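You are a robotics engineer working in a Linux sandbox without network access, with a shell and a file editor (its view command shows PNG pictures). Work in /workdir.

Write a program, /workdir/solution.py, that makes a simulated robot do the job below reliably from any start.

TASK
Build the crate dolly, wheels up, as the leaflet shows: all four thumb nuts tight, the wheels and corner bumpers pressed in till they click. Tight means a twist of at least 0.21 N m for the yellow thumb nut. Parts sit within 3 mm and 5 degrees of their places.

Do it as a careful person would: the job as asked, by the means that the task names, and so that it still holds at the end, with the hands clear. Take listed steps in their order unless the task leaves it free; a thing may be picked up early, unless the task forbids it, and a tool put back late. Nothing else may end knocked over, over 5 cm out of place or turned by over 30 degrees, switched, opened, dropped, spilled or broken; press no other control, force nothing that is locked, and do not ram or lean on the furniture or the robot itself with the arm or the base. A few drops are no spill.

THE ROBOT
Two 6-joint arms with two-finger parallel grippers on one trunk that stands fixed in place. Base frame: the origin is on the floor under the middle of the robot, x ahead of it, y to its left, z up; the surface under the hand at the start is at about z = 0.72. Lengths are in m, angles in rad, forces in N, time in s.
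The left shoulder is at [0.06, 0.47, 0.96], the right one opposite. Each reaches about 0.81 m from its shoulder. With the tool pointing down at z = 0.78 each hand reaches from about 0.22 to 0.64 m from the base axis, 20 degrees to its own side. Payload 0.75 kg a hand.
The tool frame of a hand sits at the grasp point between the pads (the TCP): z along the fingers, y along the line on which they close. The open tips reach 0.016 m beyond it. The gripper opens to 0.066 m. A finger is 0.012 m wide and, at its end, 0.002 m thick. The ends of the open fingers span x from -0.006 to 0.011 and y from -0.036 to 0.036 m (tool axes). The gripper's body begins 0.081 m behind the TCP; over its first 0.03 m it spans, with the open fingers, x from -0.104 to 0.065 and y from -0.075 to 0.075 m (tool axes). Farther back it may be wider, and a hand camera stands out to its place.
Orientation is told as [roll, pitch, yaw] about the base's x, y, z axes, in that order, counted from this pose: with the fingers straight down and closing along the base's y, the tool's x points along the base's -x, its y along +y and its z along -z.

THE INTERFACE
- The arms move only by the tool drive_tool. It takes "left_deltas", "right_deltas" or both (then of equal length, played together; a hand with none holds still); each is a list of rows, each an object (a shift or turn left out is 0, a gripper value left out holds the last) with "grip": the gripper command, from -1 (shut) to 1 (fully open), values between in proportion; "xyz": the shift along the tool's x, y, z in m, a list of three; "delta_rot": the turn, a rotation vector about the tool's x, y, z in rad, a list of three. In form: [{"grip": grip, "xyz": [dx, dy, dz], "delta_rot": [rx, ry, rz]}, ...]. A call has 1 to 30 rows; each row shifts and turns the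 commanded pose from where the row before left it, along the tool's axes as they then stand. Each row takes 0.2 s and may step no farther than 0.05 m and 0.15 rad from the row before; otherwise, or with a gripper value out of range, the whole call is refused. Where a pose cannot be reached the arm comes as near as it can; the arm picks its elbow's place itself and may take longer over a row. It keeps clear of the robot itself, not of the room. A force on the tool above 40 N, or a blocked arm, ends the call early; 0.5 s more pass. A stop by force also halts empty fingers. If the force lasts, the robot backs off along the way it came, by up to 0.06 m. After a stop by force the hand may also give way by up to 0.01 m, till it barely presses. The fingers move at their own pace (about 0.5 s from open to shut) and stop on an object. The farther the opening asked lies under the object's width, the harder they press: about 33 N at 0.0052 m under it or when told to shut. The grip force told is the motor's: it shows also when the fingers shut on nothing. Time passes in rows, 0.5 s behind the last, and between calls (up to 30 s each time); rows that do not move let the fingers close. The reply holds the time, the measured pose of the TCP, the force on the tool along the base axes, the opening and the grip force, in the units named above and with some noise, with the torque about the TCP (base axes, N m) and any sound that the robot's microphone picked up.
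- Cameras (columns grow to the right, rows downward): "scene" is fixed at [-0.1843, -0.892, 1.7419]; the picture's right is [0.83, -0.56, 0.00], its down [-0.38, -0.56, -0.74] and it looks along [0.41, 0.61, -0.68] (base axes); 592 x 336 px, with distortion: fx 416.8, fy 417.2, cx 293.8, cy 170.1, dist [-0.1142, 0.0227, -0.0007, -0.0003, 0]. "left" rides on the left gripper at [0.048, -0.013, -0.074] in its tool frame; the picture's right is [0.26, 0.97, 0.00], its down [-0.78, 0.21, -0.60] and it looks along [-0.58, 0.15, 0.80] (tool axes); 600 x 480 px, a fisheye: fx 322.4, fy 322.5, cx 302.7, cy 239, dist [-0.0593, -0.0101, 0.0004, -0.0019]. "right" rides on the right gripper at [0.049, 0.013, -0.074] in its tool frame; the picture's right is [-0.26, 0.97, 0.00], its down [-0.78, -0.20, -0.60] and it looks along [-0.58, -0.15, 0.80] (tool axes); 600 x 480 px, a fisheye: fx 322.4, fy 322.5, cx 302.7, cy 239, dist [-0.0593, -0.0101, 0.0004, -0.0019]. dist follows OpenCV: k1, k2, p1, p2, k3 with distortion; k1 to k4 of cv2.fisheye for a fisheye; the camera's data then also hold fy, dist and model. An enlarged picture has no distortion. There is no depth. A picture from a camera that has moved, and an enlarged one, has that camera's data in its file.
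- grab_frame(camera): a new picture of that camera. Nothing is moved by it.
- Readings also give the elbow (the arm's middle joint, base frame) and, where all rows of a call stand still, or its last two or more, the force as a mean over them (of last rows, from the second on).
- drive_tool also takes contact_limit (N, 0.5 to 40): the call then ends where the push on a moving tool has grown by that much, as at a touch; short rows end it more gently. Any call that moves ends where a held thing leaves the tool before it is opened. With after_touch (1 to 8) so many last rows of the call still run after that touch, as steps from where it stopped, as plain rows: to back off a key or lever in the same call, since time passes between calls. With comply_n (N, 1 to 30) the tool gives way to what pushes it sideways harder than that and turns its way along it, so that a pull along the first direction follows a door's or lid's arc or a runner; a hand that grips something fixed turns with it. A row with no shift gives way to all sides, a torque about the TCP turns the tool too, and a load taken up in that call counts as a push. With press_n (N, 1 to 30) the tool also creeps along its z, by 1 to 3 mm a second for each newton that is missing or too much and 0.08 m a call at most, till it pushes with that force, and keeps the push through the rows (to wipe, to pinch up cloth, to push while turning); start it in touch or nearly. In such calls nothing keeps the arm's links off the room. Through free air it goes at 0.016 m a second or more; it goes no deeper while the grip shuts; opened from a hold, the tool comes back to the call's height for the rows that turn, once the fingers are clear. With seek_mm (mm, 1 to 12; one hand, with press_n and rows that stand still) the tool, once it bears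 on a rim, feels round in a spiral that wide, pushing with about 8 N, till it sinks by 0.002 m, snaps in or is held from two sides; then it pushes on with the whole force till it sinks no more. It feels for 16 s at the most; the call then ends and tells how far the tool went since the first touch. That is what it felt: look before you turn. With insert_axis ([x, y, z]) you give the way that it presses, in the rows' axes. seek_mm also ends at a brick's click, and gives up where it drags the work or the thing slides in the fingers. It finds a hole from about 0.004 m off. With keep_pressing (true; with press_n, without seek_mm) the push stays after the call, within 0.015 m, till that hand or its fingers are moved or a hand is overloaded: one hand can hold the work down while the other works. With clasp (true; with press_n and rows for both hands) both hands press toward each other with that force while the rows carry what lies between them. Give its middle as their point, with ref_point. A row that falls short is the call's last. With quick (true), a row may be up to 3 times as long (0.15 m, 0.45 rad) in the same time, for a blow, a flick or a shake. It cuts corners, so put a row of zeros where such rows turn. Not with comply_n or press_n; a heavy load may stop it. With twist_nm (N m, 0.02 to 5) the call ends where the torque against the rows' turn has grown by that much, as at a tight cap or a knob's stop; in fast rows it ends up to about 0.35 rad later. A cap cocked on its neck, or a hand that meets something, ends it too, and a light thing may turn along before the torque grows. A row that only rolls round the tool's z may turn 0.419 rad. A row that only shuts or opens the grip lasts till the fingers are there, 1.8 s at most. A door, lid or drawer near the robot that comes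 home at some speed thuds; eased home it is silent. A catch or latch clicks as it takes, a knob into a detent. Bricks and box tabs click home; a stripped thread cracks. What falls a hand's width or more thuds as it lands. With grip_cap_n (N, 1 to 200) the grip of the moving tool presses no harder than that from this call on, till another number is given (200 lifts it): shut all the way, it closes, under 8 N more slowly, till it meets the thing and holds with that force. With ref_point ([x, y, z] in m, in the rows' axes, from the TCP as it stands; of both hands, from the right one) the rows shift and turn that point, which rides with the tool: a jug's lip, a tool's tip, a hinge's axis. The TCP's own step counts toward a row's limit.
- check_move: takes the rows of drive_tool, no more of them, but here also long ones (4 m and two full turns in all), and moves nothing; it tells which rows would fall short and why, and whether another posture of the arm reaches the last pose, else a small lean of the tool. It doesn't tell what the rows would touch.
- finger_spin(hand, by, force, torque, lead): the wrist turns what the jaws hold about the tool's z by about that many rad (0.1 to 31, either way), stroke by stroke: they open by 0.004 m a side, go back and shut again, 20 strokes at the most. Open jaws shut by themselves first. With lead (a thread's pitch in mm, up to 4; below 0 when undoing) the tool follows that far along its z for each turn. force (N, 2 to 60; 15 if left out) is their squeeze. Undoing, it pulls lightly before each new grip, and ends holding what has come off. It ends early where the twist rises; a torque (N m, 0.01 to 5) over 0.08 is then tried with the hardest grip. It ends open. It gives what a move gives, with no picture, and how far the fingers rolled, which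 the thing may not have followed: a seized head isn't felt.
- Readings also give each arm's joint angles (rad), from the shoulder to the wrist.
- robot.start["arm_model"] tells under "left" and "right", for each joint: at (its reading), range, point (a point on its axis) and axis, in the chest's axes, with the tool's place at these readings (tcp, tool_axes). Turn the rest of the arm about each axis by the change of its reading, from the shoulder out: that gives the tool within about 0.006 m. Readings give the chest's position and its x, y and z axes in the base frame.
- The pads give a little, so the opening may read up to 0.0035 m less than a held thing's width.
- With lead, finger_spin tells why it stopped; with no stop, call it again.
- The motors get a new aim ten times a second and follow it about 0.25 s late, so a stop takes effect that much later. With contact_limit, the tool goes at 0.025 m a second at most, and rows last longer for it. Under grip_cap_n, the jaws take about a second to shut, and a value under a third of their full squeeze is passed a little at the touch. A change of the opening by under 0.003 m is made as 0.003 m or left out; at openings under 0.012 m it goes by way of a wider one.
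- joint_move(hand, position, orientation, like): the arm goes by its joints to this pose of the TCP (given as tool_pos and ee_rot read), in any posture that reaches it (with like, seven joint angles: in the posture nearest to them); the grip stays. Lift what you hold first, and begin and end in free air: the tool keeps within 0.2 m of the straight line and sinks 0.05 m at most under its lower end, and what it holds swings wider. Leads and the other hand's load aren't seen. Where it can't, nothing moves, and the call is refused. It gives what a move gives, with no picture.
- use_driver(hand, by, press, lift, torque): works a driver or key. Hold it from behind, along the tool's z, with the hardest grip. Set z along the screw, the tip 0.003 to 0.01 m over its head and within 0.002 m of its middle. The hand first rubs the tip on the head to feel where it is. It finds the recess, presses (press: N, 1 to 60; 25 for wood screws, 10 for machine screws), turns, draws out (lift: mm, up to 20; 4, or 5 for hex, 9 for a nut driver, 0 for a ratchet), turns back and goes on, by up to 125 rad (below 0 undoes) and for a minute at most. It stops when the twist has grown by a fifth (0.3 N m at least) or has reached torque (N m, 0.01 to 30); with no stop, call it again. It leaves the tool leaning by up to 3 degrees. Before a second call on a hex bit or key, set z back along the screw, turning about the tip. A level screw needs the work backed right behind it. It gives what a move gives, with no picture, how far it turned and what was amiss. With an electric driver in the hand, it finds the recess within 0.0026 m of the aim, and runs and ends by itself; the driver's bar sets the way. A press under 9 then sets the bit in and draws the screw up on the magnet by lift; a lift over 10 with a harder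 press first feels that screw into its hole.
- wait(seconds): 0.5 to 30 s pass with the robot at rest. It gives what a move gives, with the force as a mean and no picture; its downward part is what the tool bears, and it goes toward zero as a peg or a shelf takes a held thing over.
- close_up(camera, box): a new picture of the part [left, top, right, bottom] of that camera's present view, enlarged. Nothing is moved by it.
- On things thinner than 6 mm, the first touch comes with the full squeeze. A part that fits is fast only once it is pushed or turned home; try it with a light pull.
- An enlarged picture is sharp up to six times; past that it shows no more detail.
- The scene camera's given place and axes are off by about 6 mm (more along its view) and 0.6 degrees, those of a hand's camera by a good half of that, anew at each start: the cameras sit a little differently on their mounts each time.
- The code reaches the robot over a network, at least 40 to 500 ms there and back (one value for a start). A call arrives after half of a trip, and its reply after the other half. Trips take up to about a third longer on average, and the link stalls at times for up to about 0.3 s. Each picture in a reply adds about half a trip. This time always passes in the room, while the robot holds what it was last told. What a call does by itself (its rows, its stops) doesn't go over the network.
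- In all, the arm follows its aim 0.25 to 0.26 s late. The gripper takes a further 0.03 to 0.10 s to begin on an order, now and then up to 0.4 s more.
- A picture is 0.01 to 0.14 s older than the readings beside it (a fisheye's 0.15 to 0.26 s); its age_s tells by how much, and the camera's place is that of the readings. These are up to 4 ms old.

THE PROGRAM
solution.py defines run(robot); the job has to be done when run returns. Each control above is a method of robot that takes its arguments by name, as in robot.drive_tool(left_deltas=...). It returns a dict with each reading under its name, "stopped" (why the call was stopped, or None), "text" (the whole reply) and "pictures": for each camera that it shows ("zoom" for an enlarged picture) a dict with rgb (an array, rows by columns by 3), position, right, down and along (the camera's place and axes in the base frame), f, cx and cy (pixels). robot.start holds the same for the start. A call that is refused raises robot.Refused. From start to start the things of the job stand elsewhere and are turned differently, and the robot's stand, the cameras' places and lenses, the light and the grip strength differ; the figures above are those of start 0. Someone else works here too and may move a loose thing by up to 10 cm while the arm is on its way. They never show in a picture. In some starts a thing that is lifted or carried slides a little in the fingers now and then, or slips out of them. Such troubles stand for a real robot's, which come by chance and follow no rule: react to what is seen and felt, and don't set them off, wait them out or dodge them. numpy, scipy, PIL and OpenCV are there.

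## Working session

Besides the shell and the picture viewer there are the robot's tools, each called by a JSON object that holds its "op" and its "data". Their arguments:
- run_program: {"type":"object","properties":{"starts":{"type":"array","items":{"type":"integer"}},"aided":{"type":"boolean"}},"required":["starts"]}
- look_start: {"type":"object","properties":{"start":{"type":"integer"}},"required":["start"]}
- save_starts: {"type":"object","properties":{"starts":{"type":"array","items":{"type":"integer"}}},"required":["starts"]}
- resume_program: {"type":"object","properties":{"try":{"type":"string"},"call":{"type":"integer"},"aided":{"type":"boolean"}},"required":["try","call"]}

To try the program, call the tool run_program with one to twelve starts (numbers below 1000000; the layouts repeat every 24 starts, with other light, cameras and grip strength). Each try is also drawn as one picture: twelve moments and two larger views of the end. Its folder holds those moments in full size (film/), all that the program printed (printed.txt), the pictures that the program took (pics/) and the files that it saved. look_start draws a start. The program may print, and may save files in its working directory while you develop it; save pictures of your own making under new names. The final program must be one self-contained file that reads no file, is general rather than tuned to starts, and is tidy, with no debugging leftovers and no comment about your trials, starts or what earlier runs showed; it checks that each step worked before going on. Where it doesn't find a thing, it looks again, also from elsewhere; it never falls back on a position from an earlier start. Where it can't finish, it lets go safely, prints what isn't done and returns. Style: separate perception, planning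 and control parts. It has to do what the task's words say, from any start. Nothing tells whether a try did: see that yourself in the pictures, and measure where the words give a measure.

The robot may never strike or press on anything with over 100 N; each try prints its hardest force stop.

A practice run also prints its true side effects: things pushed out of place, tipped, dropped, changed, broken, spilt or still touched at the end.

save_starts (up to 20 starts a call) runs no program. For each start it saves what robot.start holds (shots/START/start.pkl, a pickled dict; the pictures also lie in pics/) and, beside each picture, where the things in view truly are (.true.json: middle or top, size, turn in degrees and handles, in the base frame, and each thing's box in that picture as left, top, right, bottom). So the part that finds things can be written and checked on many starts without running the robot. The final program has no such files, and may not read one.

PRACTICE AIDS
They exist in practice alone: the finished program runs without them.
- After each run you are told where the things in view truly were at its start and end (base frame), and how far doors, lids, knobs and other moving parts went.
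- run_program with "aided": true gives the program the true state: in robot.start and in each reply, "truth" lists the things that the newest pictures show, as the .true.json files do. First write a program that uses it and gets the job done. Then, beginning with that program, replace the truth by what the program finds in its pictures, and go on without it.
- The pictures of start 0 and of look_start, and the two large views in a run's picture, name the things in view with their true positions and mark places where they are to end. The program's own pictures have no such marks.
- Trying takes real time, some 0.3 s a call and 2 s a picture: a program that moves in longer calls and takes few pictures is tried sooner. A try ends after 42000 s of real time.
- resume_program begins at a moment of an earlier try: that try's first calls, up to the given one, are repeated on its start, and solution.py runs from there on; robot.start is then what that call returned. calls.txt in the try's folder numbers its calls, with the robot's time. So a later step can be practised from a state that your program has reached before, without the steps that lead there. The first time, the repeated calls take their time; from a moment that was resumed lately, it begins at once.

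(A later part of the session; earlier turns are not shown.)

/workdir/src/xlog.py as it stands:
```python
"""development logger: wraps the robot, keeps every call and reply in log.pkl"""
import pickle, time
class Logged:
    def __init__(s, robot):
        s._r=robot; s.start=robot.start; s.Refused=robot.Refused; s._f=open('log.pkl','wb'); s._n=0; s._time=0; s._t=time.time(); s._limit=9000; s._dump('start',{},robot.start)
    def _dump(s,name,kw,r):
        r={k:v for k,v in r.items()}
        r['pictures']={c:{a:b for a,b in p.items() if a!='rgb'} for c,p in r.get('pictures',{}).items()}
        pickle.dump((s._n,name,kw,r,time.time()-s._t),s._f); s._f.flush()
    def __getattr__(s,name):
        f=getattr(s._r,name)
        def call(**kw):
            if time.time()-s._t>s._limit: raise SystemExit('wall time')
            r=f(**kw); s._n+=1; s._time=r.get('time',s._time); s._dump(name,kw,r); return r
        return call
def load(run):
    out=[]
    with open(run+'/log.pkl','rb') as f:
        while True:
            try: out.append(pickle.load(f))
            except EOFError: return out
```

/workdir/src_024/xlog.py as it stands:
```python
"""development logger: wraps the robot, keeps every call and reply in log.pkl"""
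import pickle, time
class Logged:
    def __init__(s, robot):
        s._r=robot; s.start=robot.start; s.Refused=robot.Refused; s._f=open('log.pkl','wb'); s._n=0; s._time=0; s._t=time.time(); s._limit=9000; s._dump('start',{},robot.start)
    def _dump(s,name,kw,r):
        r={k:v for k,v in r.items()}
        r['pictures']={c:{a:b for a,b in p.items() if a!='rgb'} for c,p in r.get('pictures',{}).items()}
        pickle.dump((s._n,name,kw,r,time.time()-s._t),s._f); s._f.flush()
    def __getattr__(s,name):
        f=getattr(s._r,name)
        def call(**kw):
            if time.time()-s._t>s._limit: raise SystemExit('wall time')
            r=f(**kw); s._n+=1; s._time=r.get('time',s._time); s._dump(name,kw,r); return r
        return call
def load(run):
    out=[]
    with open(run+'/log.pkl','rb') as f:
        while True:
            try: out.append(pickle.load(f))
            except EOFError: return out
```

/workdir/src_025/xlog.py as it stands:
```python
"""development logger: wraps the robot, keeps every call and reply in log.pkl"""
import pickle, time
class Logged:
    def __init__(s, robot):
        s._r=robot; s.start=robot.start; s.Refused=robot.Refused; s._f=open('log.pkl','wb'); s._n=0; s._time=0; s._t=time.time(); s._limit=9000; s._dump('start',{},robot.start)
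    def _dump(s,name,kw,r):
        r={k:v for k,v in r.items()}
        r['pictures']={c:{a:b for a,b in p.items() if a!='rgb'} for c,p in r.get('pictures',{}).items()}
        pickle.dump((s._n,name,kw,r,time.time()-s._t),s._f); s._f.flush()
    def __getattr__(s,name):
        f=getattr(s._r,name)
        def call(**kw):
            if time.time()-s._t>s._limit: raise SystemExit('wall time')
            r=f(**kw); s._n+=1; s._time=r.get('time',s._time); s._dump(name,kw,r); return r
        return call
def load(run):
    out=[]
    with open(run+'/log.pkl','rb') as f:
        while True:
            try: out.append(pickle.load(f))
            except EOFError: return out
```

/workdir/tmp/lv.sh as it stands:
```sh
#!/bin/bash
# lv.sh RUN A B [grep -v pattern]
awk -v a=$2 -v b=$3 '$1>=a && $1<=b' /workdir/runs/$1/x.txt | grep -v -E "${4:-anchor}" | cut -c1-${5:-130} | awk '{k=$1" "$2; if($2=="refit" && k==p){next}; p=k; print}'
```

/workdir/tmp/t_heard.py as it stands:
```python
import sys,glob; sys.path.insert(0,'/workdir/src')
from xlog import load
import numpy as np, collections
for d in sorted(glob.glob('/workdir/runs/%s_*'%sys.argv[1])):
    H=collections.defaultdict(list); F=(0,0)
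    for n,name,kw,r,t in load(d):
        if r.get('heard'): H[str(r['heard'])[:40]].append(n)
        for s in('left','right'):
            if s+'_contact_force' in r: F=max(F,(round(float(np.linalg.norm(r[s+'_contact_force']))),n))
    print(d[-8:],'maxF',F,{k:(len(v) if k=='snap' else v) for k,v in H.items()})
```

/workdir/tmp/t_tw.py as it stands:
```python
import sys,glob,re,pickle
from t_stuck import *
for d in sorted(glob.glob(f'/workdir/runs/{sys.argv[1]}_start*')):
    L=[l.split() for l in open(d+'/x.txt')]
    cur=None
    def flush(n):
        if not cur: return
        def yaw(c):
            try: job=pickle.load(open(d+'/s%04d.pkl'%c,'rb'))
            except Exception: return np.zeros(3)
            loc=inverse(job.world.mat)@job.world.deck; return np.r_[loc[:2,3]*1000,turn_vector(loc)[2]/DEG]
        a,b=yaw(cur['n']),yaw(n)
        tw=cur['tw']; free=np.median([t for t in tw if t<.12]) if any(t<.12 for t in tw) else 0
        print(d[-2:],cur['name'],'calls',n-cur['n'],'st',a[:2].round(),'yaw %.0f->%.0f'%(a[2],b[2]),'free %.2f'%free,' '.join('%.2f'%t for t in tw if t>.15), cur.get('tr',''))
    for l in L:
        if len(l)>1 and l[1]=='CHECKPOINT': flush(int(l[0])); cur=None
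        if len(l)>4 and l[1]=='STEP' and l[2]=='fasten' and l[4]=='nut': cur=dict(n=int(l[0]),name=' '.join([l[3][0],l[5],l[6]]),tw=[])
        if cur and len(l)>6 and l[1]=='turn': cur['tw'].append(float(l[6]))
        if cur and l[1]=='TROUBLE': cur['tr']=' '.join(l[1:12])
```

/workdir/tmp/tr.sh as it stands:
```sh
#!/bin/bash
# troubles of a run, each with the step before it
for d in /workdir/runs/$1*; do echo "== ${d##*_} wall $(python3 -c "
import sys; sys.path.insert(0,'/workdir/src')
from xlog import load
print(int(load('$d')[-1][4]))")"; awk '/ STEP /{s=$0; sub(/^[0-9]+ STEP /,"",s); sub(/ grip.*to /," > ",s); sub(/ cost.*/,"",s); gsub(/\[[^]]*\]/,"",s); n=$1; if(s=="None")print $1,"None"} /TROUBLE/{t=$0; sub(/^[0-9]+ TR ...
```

{"op": "run_program", "data": {"starts": [108,109,110,111,112,113,114,115,116,117,118,119], "aided": false}}

```text
start 108: the program ran to its end; ended at 2399 s after 1326 calls; force stops 0; side effects: none; picture: runs/026_start108/film.png
truly, at the start (base frame, m): dolly brace middle [0.357, 0.192, 0.74], turned -90.0 degrees; dolly brace middle [0.357, -0.152, 0.74], turned -90.0 degrees; wheel fork middle [0.466, 0.278, 0.747], turned -90.0 degrees; wheel fork middle [0.593, 0.278, 0.747], turned -90.0 degrees; wheel fork middle [0.465, -0.238, 0.747], turned -90.0 degrees; wheel fork middle [0.592, -0.238, 0.747], turned -90.0 degrees; yellow thumb nut middle [0.398, 0.513, 0.728], turned -110.0 degrees; dolly wheel middle [0.474, 0.347, 0.745], turned 110.0 degrees; corner bumper middle [0.346, 0.428, 0.736], turned -5.0 degrees; yellow thumb nut middle [0.485, 0.518, 0.728], turned 97.0 degrees; dolly wheel middle [0.63, 0.343, 0.745], turned -29.0 degrees; corner bumper middle [0.597, 0.413, 0.736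], turned -90.0 degrees; yellow thumb nut middle [0.446, -0.309, 0.734], turned 55.0 degrees; dolly wheel middle [0.507, -0.308, 0.751], turned -90.0 degrees; corner bumper middle [0.68, -0.343, 0.734], turned -48.0 degrees; yellow thumb nut middle [0.34, -0.433, 0.728], turned 125.0 degrees
truly, at the end (base frame, m): dolly brace middle [0.465, 0.02, 0.746], turned -90.0 degrees; dolly brace middle [0.597, 0.02, 0.746], turned -90.0 degrees; wheel fork middle [0.598, 0.126, 0.771], turned 180.0 degrees; wheel fork middle [0.465, 0.126, 0.771], turned -180.0 degrees; wheel fork middle [0.597, -0.086, 0.771], turned 0.0 degrees; wheel fork middle [0.465, -0.086, 0.771], turned 0.0 degrees; yellow thumb nut middle [0.465, 0.092, 0.761], turned 82.0 degrees; dolly wheel middle [0.598, 0.155, 0.784], turned 180.0 degrees; corner bumper middle [0.419, 0.207, 0.753], turned -53.0 degrees; yellow thumb nut middle [0.597, 0.092, 0.761], turned 30.0 degrees; dolly wheel middle [0.465, 0.154, 0.784], turned -180.0 degrees; corner bumper middle [0.643, 0.207, 0.753], turned 60.0 degrees; yellow thumb nut middle [0.597, -0.052, 0.761], turned 142.0 degrees; dolly wheel middle [0.597, -0.115, 0.784], turned 0.0 degrees; corner bumper middle [0.418, -0.167, 0.753], turned 33.0 degrees; yellow thumb nut middle [0.465, -0.052, 0.761], turned -44.0 degrees
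The dolly is built.

start 109: the program ran to its end; ended at 2069 s after 1194 calls; force stops 0; side effects: none; picture: runs/026_start109/film.png
truly, at the start (base frame, m): dolly brace middle [0.307, 0.042, 0.74], turned -90.0 degrees; dolly brace middle [0.307, -0.302, 0.74], turned -90.0 degrees; wheel fork middle [0.421, 0.298, 0.746], turned -75.0 degrees; wheel fork middle [0.543, 0.128, 0.747], turned -90.0 degrees; wheel fork middle [0.415, -0.388, 0.747], turned -90.0 degrees; wheel fork middle [0.542, -0.388, 0.747], turned -90.0 degrees; yellow thumb nut middle [0.241, 0.139, 0.728], turned 41.0 degrees; dolly wheel middle [0.374, 0.204, 0.745], turned -138.0 degrees; corner bumper middle [0.297, 0.283, 0.736], turned -161.0 degrees; yellow thumb nut middle [0.623, 0.349, 0.728], turned -74.0 degrees; dolly wheel middle [0.549, 0.185, 0.745], turned -84.0 degrees; corner bumper middle [0.547, 0.263, 0.736], turned -90.0 degrees; yellow thumb nut middle [0.377, -0.455, 0.734], turned -90.0 degrees; dolly wheel middle [0.457, -0.458, 0.751], turned -90.0 degrees; corner bumper middle [0.294, -0.495, 0.736], turned 80.0 degrees; yellow thumb nut middle [0.482, -0.558, 0.731], turned 110.0 degrees
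truly, at the end (base frame, m): dolly brace middle [0.549, -0.13, 0.746], turned -90.0 degrees; dolly brace middle [0.417, -0.131, 0.746], turned 90.0 degrees; wheel fork middle [0.549, -0.023, 0.771], turned -180.0 degrees; wheel fork middle [0.417, -0.024, 0.771], turned -180.0 degrees; wheel fork middle [0.55, -0.236, 0.771], turned 0.0 degrees; wheel fork middle [0.418, -0.236, 0.771], turned 0.0 degrees; yellow thumb nut middle [0.417, -0.058, 0.761], turned -176.0 degrees; dolly wheel middle [0.549, 0.006, 0.784], turned -179.0 degrees; corner bumper middle [0.371, 0.057, 0.753], turned 61.0 degrees; yellow thumb nut middle [0.549, -0.058, 0.761], turned 148.0 degrees; dolly wheel middle [0.417, 0.004, 0.784], turned -180.0 degrees; corner bumper middle [0.595, 0.057, 0.753], turned -180.0 degrees; yellow thumb nut middle [0.549, -0.202, 0.761], turned 29.0 degrees; dolly wheel middle [0.55, -0.264, 0.784], turned -180.0 degrees; corner bumper middle [0.372, -0.317, 0.753], turned 122.0 degrees; yellow thumb nut middle [0.417, -0.202, 0.761], turned 150.0 degrees
The dolly is built.

start 110: the program ran to its end; ended at 2523 s after 1474 calls; force stops 1, the hardest at 40 N; side effects: none; picture: runs/026_start110/film.png
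truly, at the start (base frame, m): dolly brace middle [0.407, 0.192, 0.74], turned -90.0 degrees; dolly brace middle [0.407, -0.152, 0.74], turned -90.0 degrees; wheel fork middle [0.516, 0.278, 0.747], turned -90.0 degrees; wheel fork middle [0.643, 0.278, 0.747], turned -90.0 degrees; wheel fork middle [0.515, -0.238, 0.747], turned -90.0 degrees; wheel fork middle [0.642, -0.238, 0.747], turned -90.0 degrees; yellow thumb nut middle [0.526, 0.346, 0.734], turned -148.0 degrees; dolly wheel middle [0.471, 0.484, 0.739], turned -30.0 degrees; corner bumper middle [0.622, 0.5, 0.73], turned -177.0 degrees; yellow thumb nut middle [0.443, 0.407, 0.734], turned 170.0 degrees; dolly wheel middle [0.706, 0.418, 0.745], turned -80.0 degrees; corner bumper middle [0.705, 0.336, 0.736], turned -85.0 degrees; yellow thumb nut middle [0.477, -0.305, 0.734], turned -90.0 degrees; dolly wheel middle [0.557, -0.308, 0.751], turned -90.0 degrees; corner bumper middle [0.745, -0.333, 0.73], turned -61.0 degrees; yellow thumb nut middle [0.417, -0.434, 0.728], turned -68.0 degrees
truly, at the end (base frame, m): dolly brace middle [0.516, 0.019, 0.746], turned -91.0 degrees; dolly brace middle [0.648, 0.019, 0.746], turned -90.0 degrees; wheel fork middle [0.517, 0.126, 0.771], turned 180.0 degrees; wheel fork middle [0.649, 0.124, 0.771], turned 180.0 degrees; wheel fork middle [0.515, -0.087, 0.771], turned 0.0 degrees; wheel fork middle [0.648, -0.088, 0.771], turned 0.0 degrees; yellow thumb nut middle [0.516, 0.091, 0.761], turned 103.0 degrees; dolly wheel middle [0.649, 0.153, 0.784], turned 180.0 degrees; corner bumper middle [0.694, 0.205, 0.753], turned 34.0 degrees; yellow thumb nut middle [0.648, 0.09, 0.761], turned 153.0 degrees; dolly wheel middle [0.517, 0.154, 0.784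], turned 179.0 degrees; corner bumper middle [0.47, 0.206, 0.753], turned -172.0 degrees; yellow thumb nut middle [0.515, -0.053, 0.761], turned -157.0 degrees; dolly wheel middle [0.648, -0.116, 0.784], turned 0.0 degrees; corner bumper middle [0.468, -0.168, 0.753], turned 56.0 degrees; yellow thumb nut middle [0.647, -0.054, 0.761], turned 46.0 degrees
The dolly is built.

start 111: the program ran to its end; ended at 1954 s after 1233 calls; force stops 0; side effects: none; picture: runs/026_start111/film.png
truly, at the start (base frame, m): dolly brace middle [0.357, 0.192, 0.74], turned -90.0 degrees; dolly brace middle [0.357, -0.152, 0.74], turned -90.0 degrees; wheel fork middle [0.466, 0.278, 0.747], turned -90.0 degrees; wheel fork middle [0.593, 0.278, 0.747], turned -90.0 degrees; wheel fork middle [0.465, -0.238, 0.747], turned -90.0 degrees; wheel fork middle [0.592, -0.238, 0.747], turned -90.0 degrees; yellow thumb nut middle [0.337, 0.425, 0.734], turned -161.0 degrees; dolly wheel middle [0.566, 0.515, 0.739], turned -155.0 degrees; corner bumper middle [0.372, 0.49, 0.73], turned -11.0 degrees; yellow thumb nut middle [0.297, 0.333, 0.728], turned -100.0 degrees; dolly wheel middle [0.567, 0.391, 0.745], turned 136.0 degrees; corner bumper middle [0.669, 0.376, 0.736], turned 176.0 degrees; yellow thumb nut middle [0.41, -0.288, 0.734], turned -19.0 degrees; dolly wheel middle [0.472, -0.302, 0.745], turned -169.0 degrees; corner bumper middle [0.446, -0.428, 0.73], turned -51.0 degrees; yellow thumb nut middle [0.672, -0.422, 0.728], turned 48.0 degrees
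truly, at the end (base frame, m): dolly brace middle [0.466, 0.019, 0.746], turned -91.0 degrees; dolly brace middle [0.597, 0.017, 0.746], turned -90.0 degrees; wheel fork middle [0.599, 0.124, 0.771], turned 179.0 degrees; wheel fork middle [0.467, 0.126, 0.771], turned 179.0 degrees; wheel fork middle [0.597, -0.089, 0.771], turned -1.0 degrees; wheel fork middle [0.465, -0.087, 0.771], turned -1.0 degrees; yellow thumb nut middle [0.466, 0.092, 0.761], turned 75.0 degrees; dolly wheel middle [0.468, 0.154, 0.784], turned 180.0 degrees; corner bumper middle [0.645, 0.205, 0.753], turned -132.0 degrees; yellow thumb nut middle [0.598, 0.09, 0.761], turned 93.0 degrees; dolly wheel middle [0.599, 0.153, 0.784], turned 179.0 degrees; corner bumper middle [0.421, 0.207, 0.753], turned 62.0 degrees; yellow thumb nut middle [0.597, -0.054, 0.761], turned 145.0 degrees; dolly wheel middle [0.597, -0.118, 0.784], turned 180.0 degrees; corner bumper middle [0.642, -0.169, 0.753], turned 144.0 degrees; yellow thumb nut middle [0.465, -0.052, 0.761], turned 77.0 degrees
The dolly is built.

start 112: the program ran to its end; ended at 3744 s after 1709 calls; force stops 0; side effects: none; picture: runs/026_start112/film.png
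truly, at the start (base frame, m): dolly brace middle [0.357, 0.192, 0.74], turned -90.0 degrees; dolly brace middle [0.357, -0.152, 0.74], turned -90.0 degrees; wheel fork middle [0.466, 0.278, 0.747], turned -90.0 degrees; wheel fork middle [0.625, 0.481, 0.744], turned 41.0 degrees; wheel fork middle [0.465, -0.238, 0.747], turned -90.0 degrees; wheel fork middle [0.611, -0.237, 0.747], turned 92.0 degrees; yellow thumb nut middle [0.381, 0.52, 0.728], turned -175.0 degrees; dolly wheel middle [0.506, 0.393, 0.745], turned -72.0 degrees; corner bumper middle [0.35, 0.393, 0.736], turned 2.0 degrees; yellow thumb nut middle [0.482, 0.486, 0.728], turned 30.0 degrees; dolly wheel middle [0.576, 0.304, 0.745], turned -65.0 degrees; corner bumper middle [0.66, 0.358, 0.736], turned 139.0 degrees; yellow thumb nut middle [0.427, -0.305, 0.734], turned -90.0 degrees; dolly wheel middle [0.507, -0.308, 0.751], turned -90.0 degrees; corner bumper middle [0.592, -0.41, 0.734], turned -166.0 degrees; yellow thumb nut middle [0.444, -0.426, 0.728], turned -159.0 degrees
truly, at the end (base frame, m): dolly brace middle [0.339, 0.044, 0.754], turned -93.0 degrees; dolly brace middle [0.47, 0.037, 0.749], turned -93.0 degrees; wheel fork middle [0.466, 0.278, 0.747], turned -90.0 degrees; wheel fork middle [0.625, 0.481, 0.744], turned 41.0 degrees; wheel fork middle [0.477, 0.144, 0.773], turned 176.0 degrees; wheel fork middle [0.465, -0.068, 0.774], turned -3.0 degrees; yellow thumb nut middle [0.381, 0.52, 0.728], turned -175.0 degrees; dolly wheel middle [0.506, 0.393, 0.745], turned -74.0 degrees; corner bumper middle [0.35, 0.393, 0.736], turned 2.0 degrees; yellow thumb nut middle [0.482, 0.486, 0.728], turned 30.0 degrees; dolly wheel middle [0.576, 0.304, 0.745], turned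 -67.0 degrees; corner bumper middle [0.66, 0.358, 0.736], turned 139.0 degrees; yellow thumb nut middle [0.427, -0.305, 0.734], turned -90.0 degrees; dolly wheel middle [0.507, -0.308, 0.751], turned -90.0 degrees; corner bumper middle [0.592, -0.41, 0.734], turned -166.0 degrees; yellow thumb nut middle [0.444, -0.426, 0.728], turned -159.0 degrees
Not done: far left nut, far left wheel, far left bumper, far right nut, far right wheel, far right bumper, near left fork, near left nut, near left wheel, near left bumper, near right fork, near right nut, near right wheel, near right bumper
stopped early

start 113: the program ran to its end; ended at 2053 s after 1255 calls; force stops 0; side effects: none; picture: runs/026_start113/film.png
truly, at the start (base frame, m): dolly brace middle [0.307, 0.142, 0.74], turned -90.0 degrees; dolly brace middle [0.307, -0.202, 0.74], turned -90.0 degrees; wheel fork middle [0.392, 0.328, 0.747], turned -75.0 degrees; wheel fork middle [0.542, 0.228, 0.747], turned -90.0 degrees; wheel fork middle [0.415, -0.288, 0.747], turned -90.0 degrees; wheel fork middle [0.6, -0.276, 0.747], turned -82.0 degrees; yellow thumb nut middle [0.248, 0.14, 0.728], turned 165.0 degrees; dolly wheel middle [0.464, 0.435, 0.739], turned -12.0 degrees; corner bumper middle [0.267, 0.415, 0.73], turned 19.0 degrees; yellow thumb nut middle [0.33, 0.429, 0.728], turned 175.0 degrees; dolly wheel middle [0.509, 0.29, 0.745], turned -29.0 degrees; corner bumper middle [0.592, 0.311, 0.736], turned 3.0 degrees; yellow thumb nut middle [0.377, -0.355, 0.734], turned -90.0 degrees; dolly wheel middle [0.626, -0.36, 0.741], turned 0.0 degrees; corner bumper middle [0.368, -0.482, 0.73], turned 103.0 degrees; yellow thumb nut middle [0.29, -0.432, 0.734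], turned 77.0 degrees
truly, at the end (base frame, m): dolly brace middle [0.551, -0.032, 0.746], turned -90.0 degrees; dolly brace middle [0.419, -0.031, 0.746], turned -90.0 degrees; wheel fork middle [0.55, 0.075, 0.771], turned -180.0 degrees; wheel fork middle [0.419, 0.075, 0.771], turned -180.0 degrees; wheel fork middle [0.552, -0.137, 0.771], turned 0.0 degrees; wheel fork middle [0.42, -0.138, 0.771], turned 0.0 degrees; yellow thumb nut middle [0.55, 0.041, 0.761], turned -121.0 degrees; dolly wheel middle [0.419, 0.104, 0.784], turned -180.0 degrees; corner bumper middle [0.372, 0.155, 0.753], turned -129.0 degrees; yellow thumb nut middle [0.418, 0.04, 0.761], turned 20.0 degrees; dolly wheel middle [0.55, 0.103, 0.784], turned -180.0 degrees; corner bumper middle [0.596, 0.156, 0.753], turned 1.0 degrees; yellow thumb nut middle [0.551, -0.103, 0.761], turned -5.0 degrees; dolly wheel middle [0.552, -0.166, 0.784], turned -179.0 degrees; corner bumper middle [0.373, -0.219, 0.753], turned 120.0 degrees; yellow thumb nut middle [0.419, -0.104, 0.761], turned -176.0 degrees
The dolly is built.

start 114: the program ran to its end; ended at 2486 s after 1375 calls; force stops 0; side effects: none; picture: runs/026_start114/film.png
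truly, at the start (base frame, m): dolly brace middle [0.407, 0.242, 0.74], turned -90.0 degrees; dolly brace middle [0.407, -0.102, 0.74], turned -90.0 degrees; wheel fork middle [0.43, 0.483, 0.747], turned -69.0 degrees; wheel fork middle [0.643, 0.328, 0.747], turned -90.0 degrees; wheel fork middle [0.515, -0.188, 0.747], turned -90.0 degrees; wheel fork middle [0.642, -0.188, 0.747], turned -90.0 degrees; yellow thumb nut middle [0.347, 0.402, 0.728], turned 9.0 degrees; dolly wheel middle [0.634, 0.565, 0.739], turned -77.0 degrees; corner bumper middle [0.533, 0.439, 0.736], turned 16.0 degrees; yellow thumb nut middle [0.348, 0.205, 0.728], turned -158.0 degrees; dolly wheel middle [0.694, 0.389, 0.745], turned -42.0 degrees; corner bumper middle [0.629, 0.457, 0.736], turned -90.0 degrees; yellow thumb nut middle [0.462, -0.237, 0.734], turned 80.0 degrees; dolly wheel middle [0.557, -0.258, 0.751], turned -90.0 degrees; corner bumper middle [0.584, -0.359, 0.735], turned 19.0 degrees; yellow thumb nut middle [0.495, -0.382, 0.728], turned 65.0 degrees
truly, at the end (base frame, m): dolly brace middle [0.517, 0.071, 0.746], turned -90.0 degrees; dolly brace middle [0.649, 0.07, 0.746], turned -90.0 degrees; wheel fork middle [0.649, 0.177, 0.771], turned 180.0 degrees; wheel fork middle [0.518, 0.177, 0.771], turned 180.0 degrees; wheel fork middle [0.517, -0.036, 0.771], turned 0.0 degrees; wheel fork middle [0.649, -0.036, 0.771], turned 0.0 degrees; yellow thumb nut middle [0.517, 0.142, 0.761], turned -162.0 degrees; dolly wheel middle [0.518, 0.206, 0.784], turned 180.0 degrees; corner bumper middle [0.695, 0.257, 0.753], turned -120.0 degrees; yellow thumb nut middle [0.649, 0.142, 0.761], turned -144.0 degrees; dolly wheel middle [0.648, 0.205, 0.784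], turned 180.0 degrees; corner bumper middle [0.471, 0.257, 0.753], turned -93.0 degrees; yellow thumb nut middle [0.649, -0.002, 0.761], turned 104.0 degrees; dolly wheel middle [0.649, -0.064, 0.784], turned 0.0 degrees; corner bumper middle [0.695, -0.117, 0.753], turned 166.0 degrees; yellow thumb nut middle [0.517, -0.002, 0.761], turned 41.0 degrees
The dolly is built.

start 115: the program ran to its end; ended at 2272 s after 1479 calls; force stops 0; side effects: none; picture: runs/026_start115/film.png
truly, at the start (base frame, m): dolly brace middle [0.407, 0.092, 0.74], turned -90.0 degrees; dolly brace middle [0.407, -0.252, 0.74], turned -90.0 degrees; wheel fork middle [0.513, 0.219, 0.747], turned -162.0 degrees; wheel fork middle [0.643, 0.178, 0.747], turned -90.0 degrees; wheel fork middle [0.515, -0.338, 0.747], turned -90.0 degrees; wheel fork middle [0.642, -0.338, 0.747], turned -90.0 degrees; yellow thumb nut middle [0.348, 0.167, 0.728], turned -96.0 degrees; dolly wheel middle [0.568, 0.409, 0.739], turned -141.0 degrees; corner bumper middle [0.479, 0.425, 0.73], turned 134.0 degrees; yellow thumb nut middle [0.433, 0.285, 0.734], turned -97.0 degrees; dolly wheel middle [0.612, 0.301, 0.745], turned 126.0 degrees; corner bumper middle [0.692, 0.307, 0.736], turned 69.0 degrees; yellow thumb nut middle [0.477, -0.405, 0.734], turned -90.0 degrees; dolly wheel middle [0.557, -0.408, 0.751], turned -90.0 degrees; corner bumper middle [0.547, -0.504, 0.736], turned -63.0 degrees; yellow thumb nut middle [0.41, -0.521, 0.728], turned 142.0 degrees
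truly, at the end (base frame, m): dolly brace middle [0.651, -0.078, 0.746], turned 90.0 degrees; dolly brace middle [0.518, -0.08, 0.746], turned -90.0 degrees; wheel fork middle [0.517, 0.027, 0.771], turned 179.0 degrees; wheel fork middle [0.649, 0.028, 0.771], turned -179.0 degrees; wheel fork middle [0.651, -0.185, 0.771], turned 0.0 degrees; wheel fork middle [0.519, -0.186, 0.771], turned 1.0 degrees; yellow thumb nut middle [0.649, -0.007, 0.761], turned -62.0 degrees; dolly wheel middle [0.518, 0.055, 0.784], turned -180.0 degrees; corner bumper middle [0.695, 0.108, 0.753], turned -77.0 degrees; yellow thumb nut middle [0.517, -0.008, 0.762], turned 77.0 degrees; dolly wheel middle [0.649, 0.056, 0.784], turned -179.0 degrees; corner bumper middle [0.471, 0.107, 0.753], turned 11.0 degrees; yellow thumb nut middle [0.65, -0.151, 0.761], turned 142.0 degrees; dolly wheel middle [0.651, -0.214, 0.784], turned -180.0 degrees; corner bumper middle [0.697, -0.266, 0.753], turned -22.0 degrees; yellow thumb nut middle [0.518, -0.152, 0.761], turned 113.0 degrees
The dolly is built.

start 116: the program ran to its end; ended at 1945 s after 1144 calls; force stops 0; side effects: none; picture: runs/026_start116/film.png
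truly, at the start (base frame, m): dolly brace middle [0.307, 0.192, 0.74], turned -90.0 degrees; dolly brace middle [0.307, -0.152, 0.74], turned -90.0 degrees; wheel fork middle [0.319, 0.442, 0.747], turned -123.0 degrees; wheel fork middle [0.543, 0.278, 0.747], turned -90.0 degrees; wheel fork middle [0.415, -0.238, 0.747], turned -90.0 degrees; wheel fork middle [0.542, -0.238, 0.747], turned -90.0 degrees; yellow thumb nut middle [0.245, 0.257, 0.728], turned 1.0 degrees; dolly wheel middle [0.407, 0.449, 0.739], turned 78.0 degrees; corner bumper middle [0.465, 0.43, 0.736], turned 96.0 degrees; yellow thumb nut middle [0.389, 0.527, 0.728], turned 21.0 degrees; dolly wheel middle [0.603, 0.341, 0.745], turned -82.0 degrees; corner bumper middle [0.524, 0.383, 0.736], turned 87.0 degrees; yellow thumb nut middle [0.377, -0.305, 0.734], turned -90.0 degrees; dolly wheel middle [0.648, -0.306, 0.739], turned -89.0 degrees; corner bumper middle [0.542, -0.393, 0.736], turned 113.0 degrees; yellow thumb nut middle [0.473, -0.408, 0.731], turned 129.0 degrees
truly, at the end (base frame, m): dolly brace middle [0.416, 0.017, 0.746], turned -90.0 degrees; dolly brace middle [0.549, 0.018, 0.746], turned -90.0 degrees; wheel fork middle [0.416, 0.125, 0.771], turned 180.0 degrees; wheel fork middle [0.549, 0.124, 0.771], turned 180.0 degrees; wheel fork middle [0.416, -0.089, 0.771], turned 0.0 degrees; wheel fork middle [0.548, -0.089, 0.771], turned 0.0 degrees; yellow thumb nut middle [0.548, 0.09, 0.761], turned -152.0 degrees; dolly wheel middle [0.549, 0.153, 0.784], turned -180.0 degrees; corner bumper middle [0.371, 0.205, 0.753], turned 86.0 degrees; yellow thumb nut middle [0.416, 0.09, 0.761], turned -63.0 degrees; dolly wheel middle [0.416, 0.154, 0.784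], turned 0.0 degrees; corner bumper middle [0.595, 0.204, 0.753], turned 42.0 degrees; yellow thumb nut middle [0.416, -0.054, 0.761], turned 161.0 degrees; dolly wheel middle [0.416, -0.117, 0.784], turned 180.0 degrees; corner bumper middle [0.594, -0.17, 0.753], turned -53.0 degrees; yellow thumb nut middle [0.548, -0.054, 0.761], turned -139.0 degrees
The dolly is built.

start 117: the program ran to its end; ended at 2103 s after 1409 calls; force stops 0; side effects: none; picture: runs/026_start117/film.png
truly, at the start (base frame, m): dolly brace middle [0.357, 0.142, 0.74], turned -90.0 degrees; dolly brace middle [0.357, -0.202, 0.74], turned -90.0 degrees; wheel fork middle [0.465, 0.228, 0.747], turned -90.0 degrees; wheel fork middle [0.592, 0.228, 0.747], turned -90.0 degrees; wheel fork middle [0.465, -0.288, 0.747], turned -90.0 degrees; wheel fork middle [0.63, -0.279, 0.747], turned -78.0 degrees; yellow thumb nut middle [0.295, 0.215, 0.728], turned -80.0 degrees; dolly wheel middle [0.302, 0.158, 0.739], turned 84.0 degrees; corner bumper middle [0.45, 0.331, 0.736], turned 144.0 degrees; yellow thumb nut middle [0.38, 0.386, 0.734], turned -78.0 degrees; dolly wheel middle [0.657, 0.294, 0.745], turned 104.0 degrees; corner bumper middle [0.558, 0.306, 0.736], turned -151.0 degrees; yellow thumb nut middle [0.427, -0.355, 0.734], turned -90.0 degrees; dolly wheel middle [0.507, -0.358, 0.751], turned -90.0 degrees; corner bumper middle [0.676, -0.439, 0.734], turned -50.0 degrees; yellow thumb nut middle [0.354, -0.484, 0.728], turned -172.0 degrees
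truly, at the end (base frame, m): dolly brace middle [0.597, -0.027, 0.746], turned -90.0 degrees; dolly brace middle [0.465, -0.027, 0.746], turned -90.0 degrees; wheel fork middle [0.597, 0.079, 0.771], turned 180.0 degrees; wheel fork middle [0.465, 0.079, 0.771], turned -180.0 degrees; wheel fork middle [0.597, -0.134, 0.771], turned 0.0 degrees; wheel fork middle [0.465, -0.134, 0.771], turned 1.0 degrees; yellow thumb nut middle [0.464, 0.045, 0.761], turned -156.0 degrees; dolly wheel middle [0.465, 0.108, 0.784], turned -179.0 degrees; corner bumper middle [0.418, 0.16, 0.753], turned 156.0 degrees; yellow thumb nut middle [0.596, 0.045, 0.761], turned 140.0 degrees; dolly wheel middle [0.597, 0.108, 0.784], turned -180.0 degrees; corner bumper middle [0.642, 0.16, 0.753], turned 58.0 degrees; yellow thumb nut middle [0.597, -0.099, 0.761], turned -63.0 degrees; dolly wheel middle [0.465, -0.163, 0.784], turned 1.0 degrees; corner bumper middle [0.419, -0.214, 0.753], turned -97.0 degrees; yellow thumb nut middle [0.465, -0.099, 0.761], turned -28.0 degrees
The dolly is built.

start 118: the program ran to its end; ended at 2124 s after 1394 calls; force stops 0; side effects: none; picture: runs/026_start118/film.png
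truly, at the start (base frame, m): dolly brace middle [0.357, 0.092, 0.74], turned -90.0 degrees; dolly brace middle [0.357, -0.252, 0.74], turned -90.0 degrees; wheel fork middle [0.466, 0.21, 0.747], turned 9.0 degrees; wheel fork middle [0.638, 0.169, 0.747], turned -93.0 degrees; wheel fork middle [0.465, -0.338, 0.747], turned -90.0 degrees; wheel fork middle [0.592, -0.338, 0.747], turned -90.0 degrees; yellow thumb nut middle [0.512, 0.372, 0.728], turned -94.0 degrees; dolly wheel middle [0.584, 0.392, 0.739], turned 80.0 degrees; corner bumper middle [0.388, 0.382, 0.73], turned -5.0 degrees; yellow thumb nut middle [0.325, 0.289, 0.734], turned -70.0 degrees; dolly wheel middle [0.654, 0.289, 0.745], turned -97.0 degrees; corner bumper middle [0.597, 0.313, 0.736], turned -90.0 degrees; yellow thumb nut middle [0.427, -0.405, 0.734], turned -90.0 degrees; dolly wheel middle [0.507, -0.408, 0.751], turned -90.0 degrees; corner bumper middle [0.496, -0.532, 0.73], turned -136.0 degrees; yellow thumb nut middle [0.372, -0.439, 0.734], turned 111.0 degrees
truly, at the end (base frame, m): dolly brace middle [0.599, -0.079, 0.746], turned -89.0 degrees; dolly brace middle [0.467, -0.08, 0.746], turned -90.0 degrees; wheel fork middle [0.597, 0.027, 0.771], turned -179.0 degrees; wheel fork middle [0.466, 0.025, 0.771], turned -179.0 degrees; wheel fork middle [0.601, -0.186, 0.771], turned 1.0 degrees; wheel fork middle [0.468, -0.187, 0.771], turned 1.0 degrees; yellow thumb nut middle [0.598, -0.008, 0.761], turned -116.0 degrees; dolly wheel middle [0.466, 0.054, 0.784], turned -179.0 degrees; corner bumper middle [0.419, 0.106, 0.753], turned -141.0 degrees; yellow thumb nut middle [0.466, -0.009, 0.761], turned -163.0 degrees; dolly wheel middle [0.597, 0.056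, 0.784], turned -179.0 degrees; corner bumper middle [0.643, 0.108, 0.753], turned -135.0 degrees; yellow thumb nut middle [0.599, -0.152, 0.761], turned -88.0 degrees; dolly wheel middle [0.601, -0.215, 0.784], turned -179.0 degrees; corner bumper middle [0.646, -0.266, 0.753], turned 44.0 degrees; yellow thumb nut middle [0.467, -0.153, 0.761], turned 137.0 degrees
The dolly is built.

start 119: the program ran to its end; ended at 2423 s after 1264 calls; force stops 0; side effects: none; picture: runs/026_start119/film.png
truly, at the start (base frame, m): dolly brace middle [0.357, 0.142, 0.74], turned -90.0 degrees; dolly brace middle [0.357, -0.202, 0.74], turned -90.0 degrees; wheel fork middle [0.331, 0.356, 0.747], turned 86.0 degrees; wheel fork middle [0.593, 0.228, 0.747], turned -90.0 degrees; wheel fork middle [0.465, -0.288, 0.747], turned -90.0 degrees; wheel fork middle [0.61, -0.27, 0.747], turned 103.0 degrees; yellow thumb nut middle [0.443, 0.45, 0.728], turned 170.0 degrees; dolly wheel middle [0.542, 0.459, 0.739], turned 84.0 degrees; corner bumper middle [0.464, 0.291, 0.736], turned 41.0 degrees; yellow thumb nut middle [0.413, 0.226, 0.734], turned 58.0 degrees; dolly wheel middle [0.556, 0.342, 0.745], turned 171.0 degrees; corner bumper middle [0.65, 0.362, 0.736], turned -76.0 degrees; yellow thumb nut middle [0.443, -0.338, 0.734], turned -31.0 degrees; dolly wheel middle [0.549, -0.36, 0.745], turned -90.0 degrees; corner bumper middle [0.529, -0.482, 0.73], turned -2.0 degrees; yellow thumb nut middle [0.394, -0.404, 0.734], turned 32.0 degrees
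truly, at the end (base frame, m): dolly brace middle [0.598, -0.03, 0.746], turned -90.0 degrees; dolly brace middle [0.466, -0.03, 0.746], turned -90.0 degrees; wheel fork middle [0.466, 0.076, 0.771], turned 179.0 degrees; wheel fork middle [0.599, 0.076, 0.771], turned 180.0 degrees; wheel fork middle [0.598, -0.136, 0.771], turned 0.0 degrees; wheel fork middle [0.466, -0.136, 0.771], turned 0.0 degrees; yellow thumb nut middle [0.466, 0.042, 0.761], turned -86.0 degrees; dolly wheel middle [0.466, 0.105, 0.784], turned 179.0 degrees; corner bumper middle [0.644, 0.156, 0.753], turned 39.0 degrees; yellow thumb nut middle [0.598, 0.041, 0.761], turned -40.0 degrees; dolly wheel middle [0.599, 0.105, 0.784], turned 180.0 degrees; corner bumper middle [0.42, 0.157, 0.753], turned 15.0 degrees; yellow thumb nut middle [0.598, -0.103, 0.761], turned 85.0 degrees; dolly wheel middle [0.598, -0.165, 0.784], turned -180.0 degrees; corner bumper middle [0.643, -0.218, 0.753], turned 166.0 degrees; yellow thumb nut middle [0.466, -0.102, 0.761], turned -65.0 degrees
The dolly is built.
```

```bash
cd /workdir; ls runs | tail -3; bash tmp/tr.sh 026 | cut -c1-160; cd tmp; python3 t_heard.py 026; python3 t_tw.py 026 | cut -c1-200 | grep '^15\|^10'
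```

```text
026_start117
026_start118
026_start119
== start108 wall 4635
36 SEARCH wheel 0
243-255 carry left fork  > near left | S:the held thing left the tool; the comman
255 SEARCH fork 0
262 None
264 None
299 SEARCH fork 0
381 SEARCH fork 1
391 SEARCH fork 0
396 None
398-403 carry left fork  > near left | the fork lies otherwise than it seemed 
412 SEARCH fork 0
== start109 wall 4769
174-178 carry left fork  > near left | the fork is no longer there 
178 SEARCH fork 0
1085-1113 carry left bumper  > near left | the deck is not where it was 
== start110 wall 5175
36 SEARCH wheel 0
1136-1174 carry left bumper  > far left | the bumper has slid too far in the hand 
1340-1368 carry right bumper  > near right | the bumper has slid too far in the hand 
== start111 wall 3805
== start112 wall 3513
36 SEARCH fork 0
93-108 carry left brace  > near | the deck is not where it was 
170-184 carry right brace  > ('deck', array( | S:the held thing left the tool; the comman
184 SEARCH brace 0
187 None
206-209 carry right fork  > ('mat', array()) | the fork is no longer there 
229-235 Shift(station=(-0.094, -0.022), pitc | the deck is not where it was 
268-284 carry left brace  > far | S:the held thing left the tool; the comman
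284 SEARCH brace 0
288-313 carry left brace  > far | the deck is not where it was 
353 SEARCH fork 1
356 SEARCH fork 0
418 SEARCH fork 1
484 SEARCH fork 2
505 SEARCH fork 0
515 FORGET fork [265.2 -51.9 735.5]
568 SEARCH fork 1
635 SEARCH fork 2
708 SEARCH fork 3
782-795 carry right fork  > near right | the deck is not where it was 
837 None
837 None
873 SEARCH fork 0
941 SEARCH fork 1
1003 SEARCH fork 2
1074 SEARCH fork 3
1112-1118 Shift(station=(-0.094, -0.022), pitc | the deck is not where it was 
1124 None
1124-1129 Shift(station=(-0.094, -0.022), pitc | the deck is not where it was 
1135 None
1169 SEARCH fork 0
1239 SEARCH fork 1
1305 SEARCH fork 2
1373 SEARCH fork 3
1414-1420 Shift(station=(-0.094, -0.022), pitc | the deck is not where it was 
1426 None
1426-1431 Shift(station=(-0.094, -0.022), pitc | the deck is not where it was 
1437 None
1471 SEARCH fork 0
1539 SEARCH fork 1
1599 SEARCH fork 2
1667 SEARCH fork 3
1704-1708 Shift(station=(-0.094, -0.022), pitc | the deck is not where it was 
== start113 wall 4866
1210-1214 carry left bumper  > near left | the bumper is no longer there 
1214 SEARCH bumper 0
== start114 wall 4960
36 SEARCH fork 0
123-137 carry left brace  > ('deck', array() | the fingers did not close on the brace 
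137 SEARCH brace 0
254-268 carry right fork  > near right | S:the held thing left the tool; the comman
268 SEARCH fork 0
1087-1093 carry right wheel  > near right | the wheel is no longer there 
1093 SEARCH wheel 0
== start115 wall 4105
36 SEARCH nut 0
56 SEARCH nut 0
192-205 carry right brace  > far | the fingers did not close on the brace 
205 SEARCH brace 0
427 SEARCH nut 1
1172-1176 carry left wheel  > near left | the wheel is no longer there 
1176 SEARCH wheel 0
== start116 wall 4398
850-855 carry left wheel  > near left | the wheel is no longer there 
855 SEARCH wheel 0
== start117 wall 4665
194-275 carry right brace  > far | the far brace does not go on 
1312-1365 carry right bumper  > near right | the near right bumper does not go on 
== start118 wall 4105
869-894 fasten left nut far left | something is in the way of the hand 
894-931 fasten left nut far left | something is in the way of the hand 
== start119 wall 4837
995-999 carry left bumper  > far left | the bumper is no longer there 
999 SEARCH bumper 0
1002-1064 carry right bumper  > far right | the far right bumper does not go on 
start108 maxF (24, 679) {'snap': 8}
start109 maxF (34, 875) {'snap': 8}
start110 maxF (36, 1171) {'snap': 8}
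start111 maxF (25, 946) {'snap': 8}
start112 maxF (25, 341) {}
start113 maxF (27, 421) {'snap': 8}
start114 maxF (26, 903) {'snap': 8}
start115 maxF (30, 1357) {'snap': 8}
start116 maxF (26, 88) {'snap': 8}
start117 maxF (25, 1198) {'snap': 8}
start118 maxF (25, 1248) {'snap': 8}
start119 maxF (24, 486) {'snap': 8}
10 l far left calls 109 st [-91.  25.] yaw 1->1 free 0.03 0.34 0.42 0.27 0.40 0.49 
10 r near right calls 121 st [-91.  25.] yaw 1->2 free 0.03 0.31 0.25 0.16 0.27 0.32 0.35 0.42 0.44 
10 l near left calls 101 st [-85.  28.] yaw 2->0 free 0.02 0.23 0.33 0.38 0.44 0.58 
10 r far right calls 122 st [-136.  -32.] yaw -1->1 free 0.05 0.35 0.40 0.45 0.54 
15 r far right calls 114 st [-93.   1.] yaw -0->-1 free 0.06 0.24 0.27 0.37 0.35 0.43 0.50 
15 r near right calls 106 st [-94.  -0.] yaw -1->-1 free 0.08 0.20 0.30 0.31 0.38 0.48 0.47 
15 l near left calls 101 st [-91.  -1.] yaw -1->-2 free 0.03 0.69 
15 r far left calls 100 st [-136.  -55.] yaw -0->-2 free 0.05 0.22 0.28 0.34 0.37 0.50 
```

```bash
cd /workdir/tmp; grep -n "STEP fasten left nut near left" ../runs/026_start115/x.txt; a=$(grep "STEP fasten left nut near left" ../runs/026_start115/x.txt | cut -d' ' -f1); bash lv.sh 026_start115 $((a+45)) $((a+103)) 'anchor\|refit' 170 | grep -v 'anchor\|refit'
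```

```text
888:788 STEP fasten left nut near left cost 0.3
833   verify nut near left [ 0.6  4.6 13.2]
837   on nut 28.80 [ 0.  -0.6 -2.  -1.2  0.4 -3.2]
838   free 2.70 [-2.6  2.2 -0.4  7.9  7.4 -6.6] [ 1.1 -0.8  3.6] 0.07
842   verify nut near left [0.6 3.4 9.4]
846   on nut 28.80 [-0.4  0.4 -0.1  3.6  0.6 -2.7]
847   free 2.70 [-3.   1.1  1.5  0.7  3.3 -6.6] [-3.1  4.1  0.8] 0.07
851   verify nut near left [0.5 2.3 9.5]
855   on nut 28.00 [-0.6 -1.7 -0.7 -0.4  2.7 -2.4]
856   free -1.96 [-1.8 -1.5 -0.6 -4.3 -0.8 -2.3] [-3.2  4.   9.1] -0.08
857   turn -1.88 lag -2 twist -0.01 [ 3.8 -4.4 13.7] 28.00 [-2.  -1.3 -0.4]
858   turn -1.58 lag -1 twist 0.02 [-4.9  7.5  8.9] 28.00 [-2.1 -1.1 -0.5]
859   turn -1.28 lag 1 twist 0.03 [-9.  13.8  9.3] 28.00 [-2.4 -0.6 -0.3]
860   turn -0.98 lag 4 twist 0.02 [-1.3  2.6  9.2] 28.00 [-2.4 -0.2 -0.1]
861   turn -0.68 lag 2 twist 0.01 [ 2.4 -2.1 10.1] 28.00 [-2.5  0.5 -0.1]
862   turn -0.38 lag 5 twist 0.02 [-8.6 12.5  7.7] 28.00 [-2.2  0.7  0. ]
863   turn -0.08 lag 1 twist 0.03 [ 5.2 -6.8 11.8] 28.00 [-1.9  1.2 -0. ]
864   turn 0.22 lag 2 twist 0.04 [  6.6 -10.    9.6] 28.00 [-1.5  1.3  0.1]
865   turn 0.52 lag 4 twist 0.05 [ 6.9 -9.4  8.5] 28.00 [-0.9  1.3  0.3]
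866   turn 0.82 lag 3 twist 0.03 [-1.2  1.2  7.1] 28.00 [-0.3  1.4  0.3]
867   turn 1.12 lag 6 twist 0.04 [0.1 0.8 7.6] 28.00 [0.2 1.2 0.3]
868   turn 1.42 lag 3 twist 0.04 [-4.2  5.   6.8] 28.00 [0.6 0.9 0.4]
869   turn 1.72 lag 4 twist 0.06 [-3.5  6.9  7.6] 28.00 [0.7 0.3 0.6]
870   turn 2.02 lag 8 twist 0.06 [  7.7 -10.7   9.3] 28.00 [0.9 0.1 0.6]
871   turn 2.32 lag 5 twist 0.05 [ 5.3 -6.6 11.3] 28.00 [ 0.7 -0.3  0.7]
872   turn 2.62 lag 6 twist 0.01 [-7.7 13.1 10. ] 28.00 [ 0.4 -1.   0.8]
873   turn 2.70 lag 1 twist 0.06 [ 1.8 -3.1 11.4] 28.00 [ 0.2 -1.1  0.9]
878   verify nut near left [0.6 1.1 5.3]
882   on nut 34.20 [  0.8  -4.7   7.8 -11.7  -5.4  10.2]
883   turn -2.62 lag -9 twist -0.16 [-10.9  16.3   2.9] 33.00 [ 1.  -3.7  7.7]
884   turn -2.32 lag 76 twist 0.69 [-4.6  7.2 -0.5] 32.80 [-0.1 -2.7  7.6]
887   verify nut near left [0.9 0.4 1.6]
887   helper 11.20 [ 1.4  1.  -0.3] [ -1.5  -0.1   0.5  -6.8   9.6 -11.6]
889 CHECKPOINT t=1371 cpu=112
889 STEP Shift(station=(-0.135, -0.055), pitch=8)
890 go left 25 [305.  500.  955.7] lean 0 q [ 1.2 -3.1 22.5 -0.3 11.8  1.7] miss [-0.9  1.7 -4.8 -4.9  0.9 -5.6]
891 go right 12 [ 305.  -500.   955.7] lean 0 q [-1.3 -3.3 22.7  0.4 11.8 -0.8] miss [ 3.5 -4.8  0.7  0.7 11.7 -1.2]
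```

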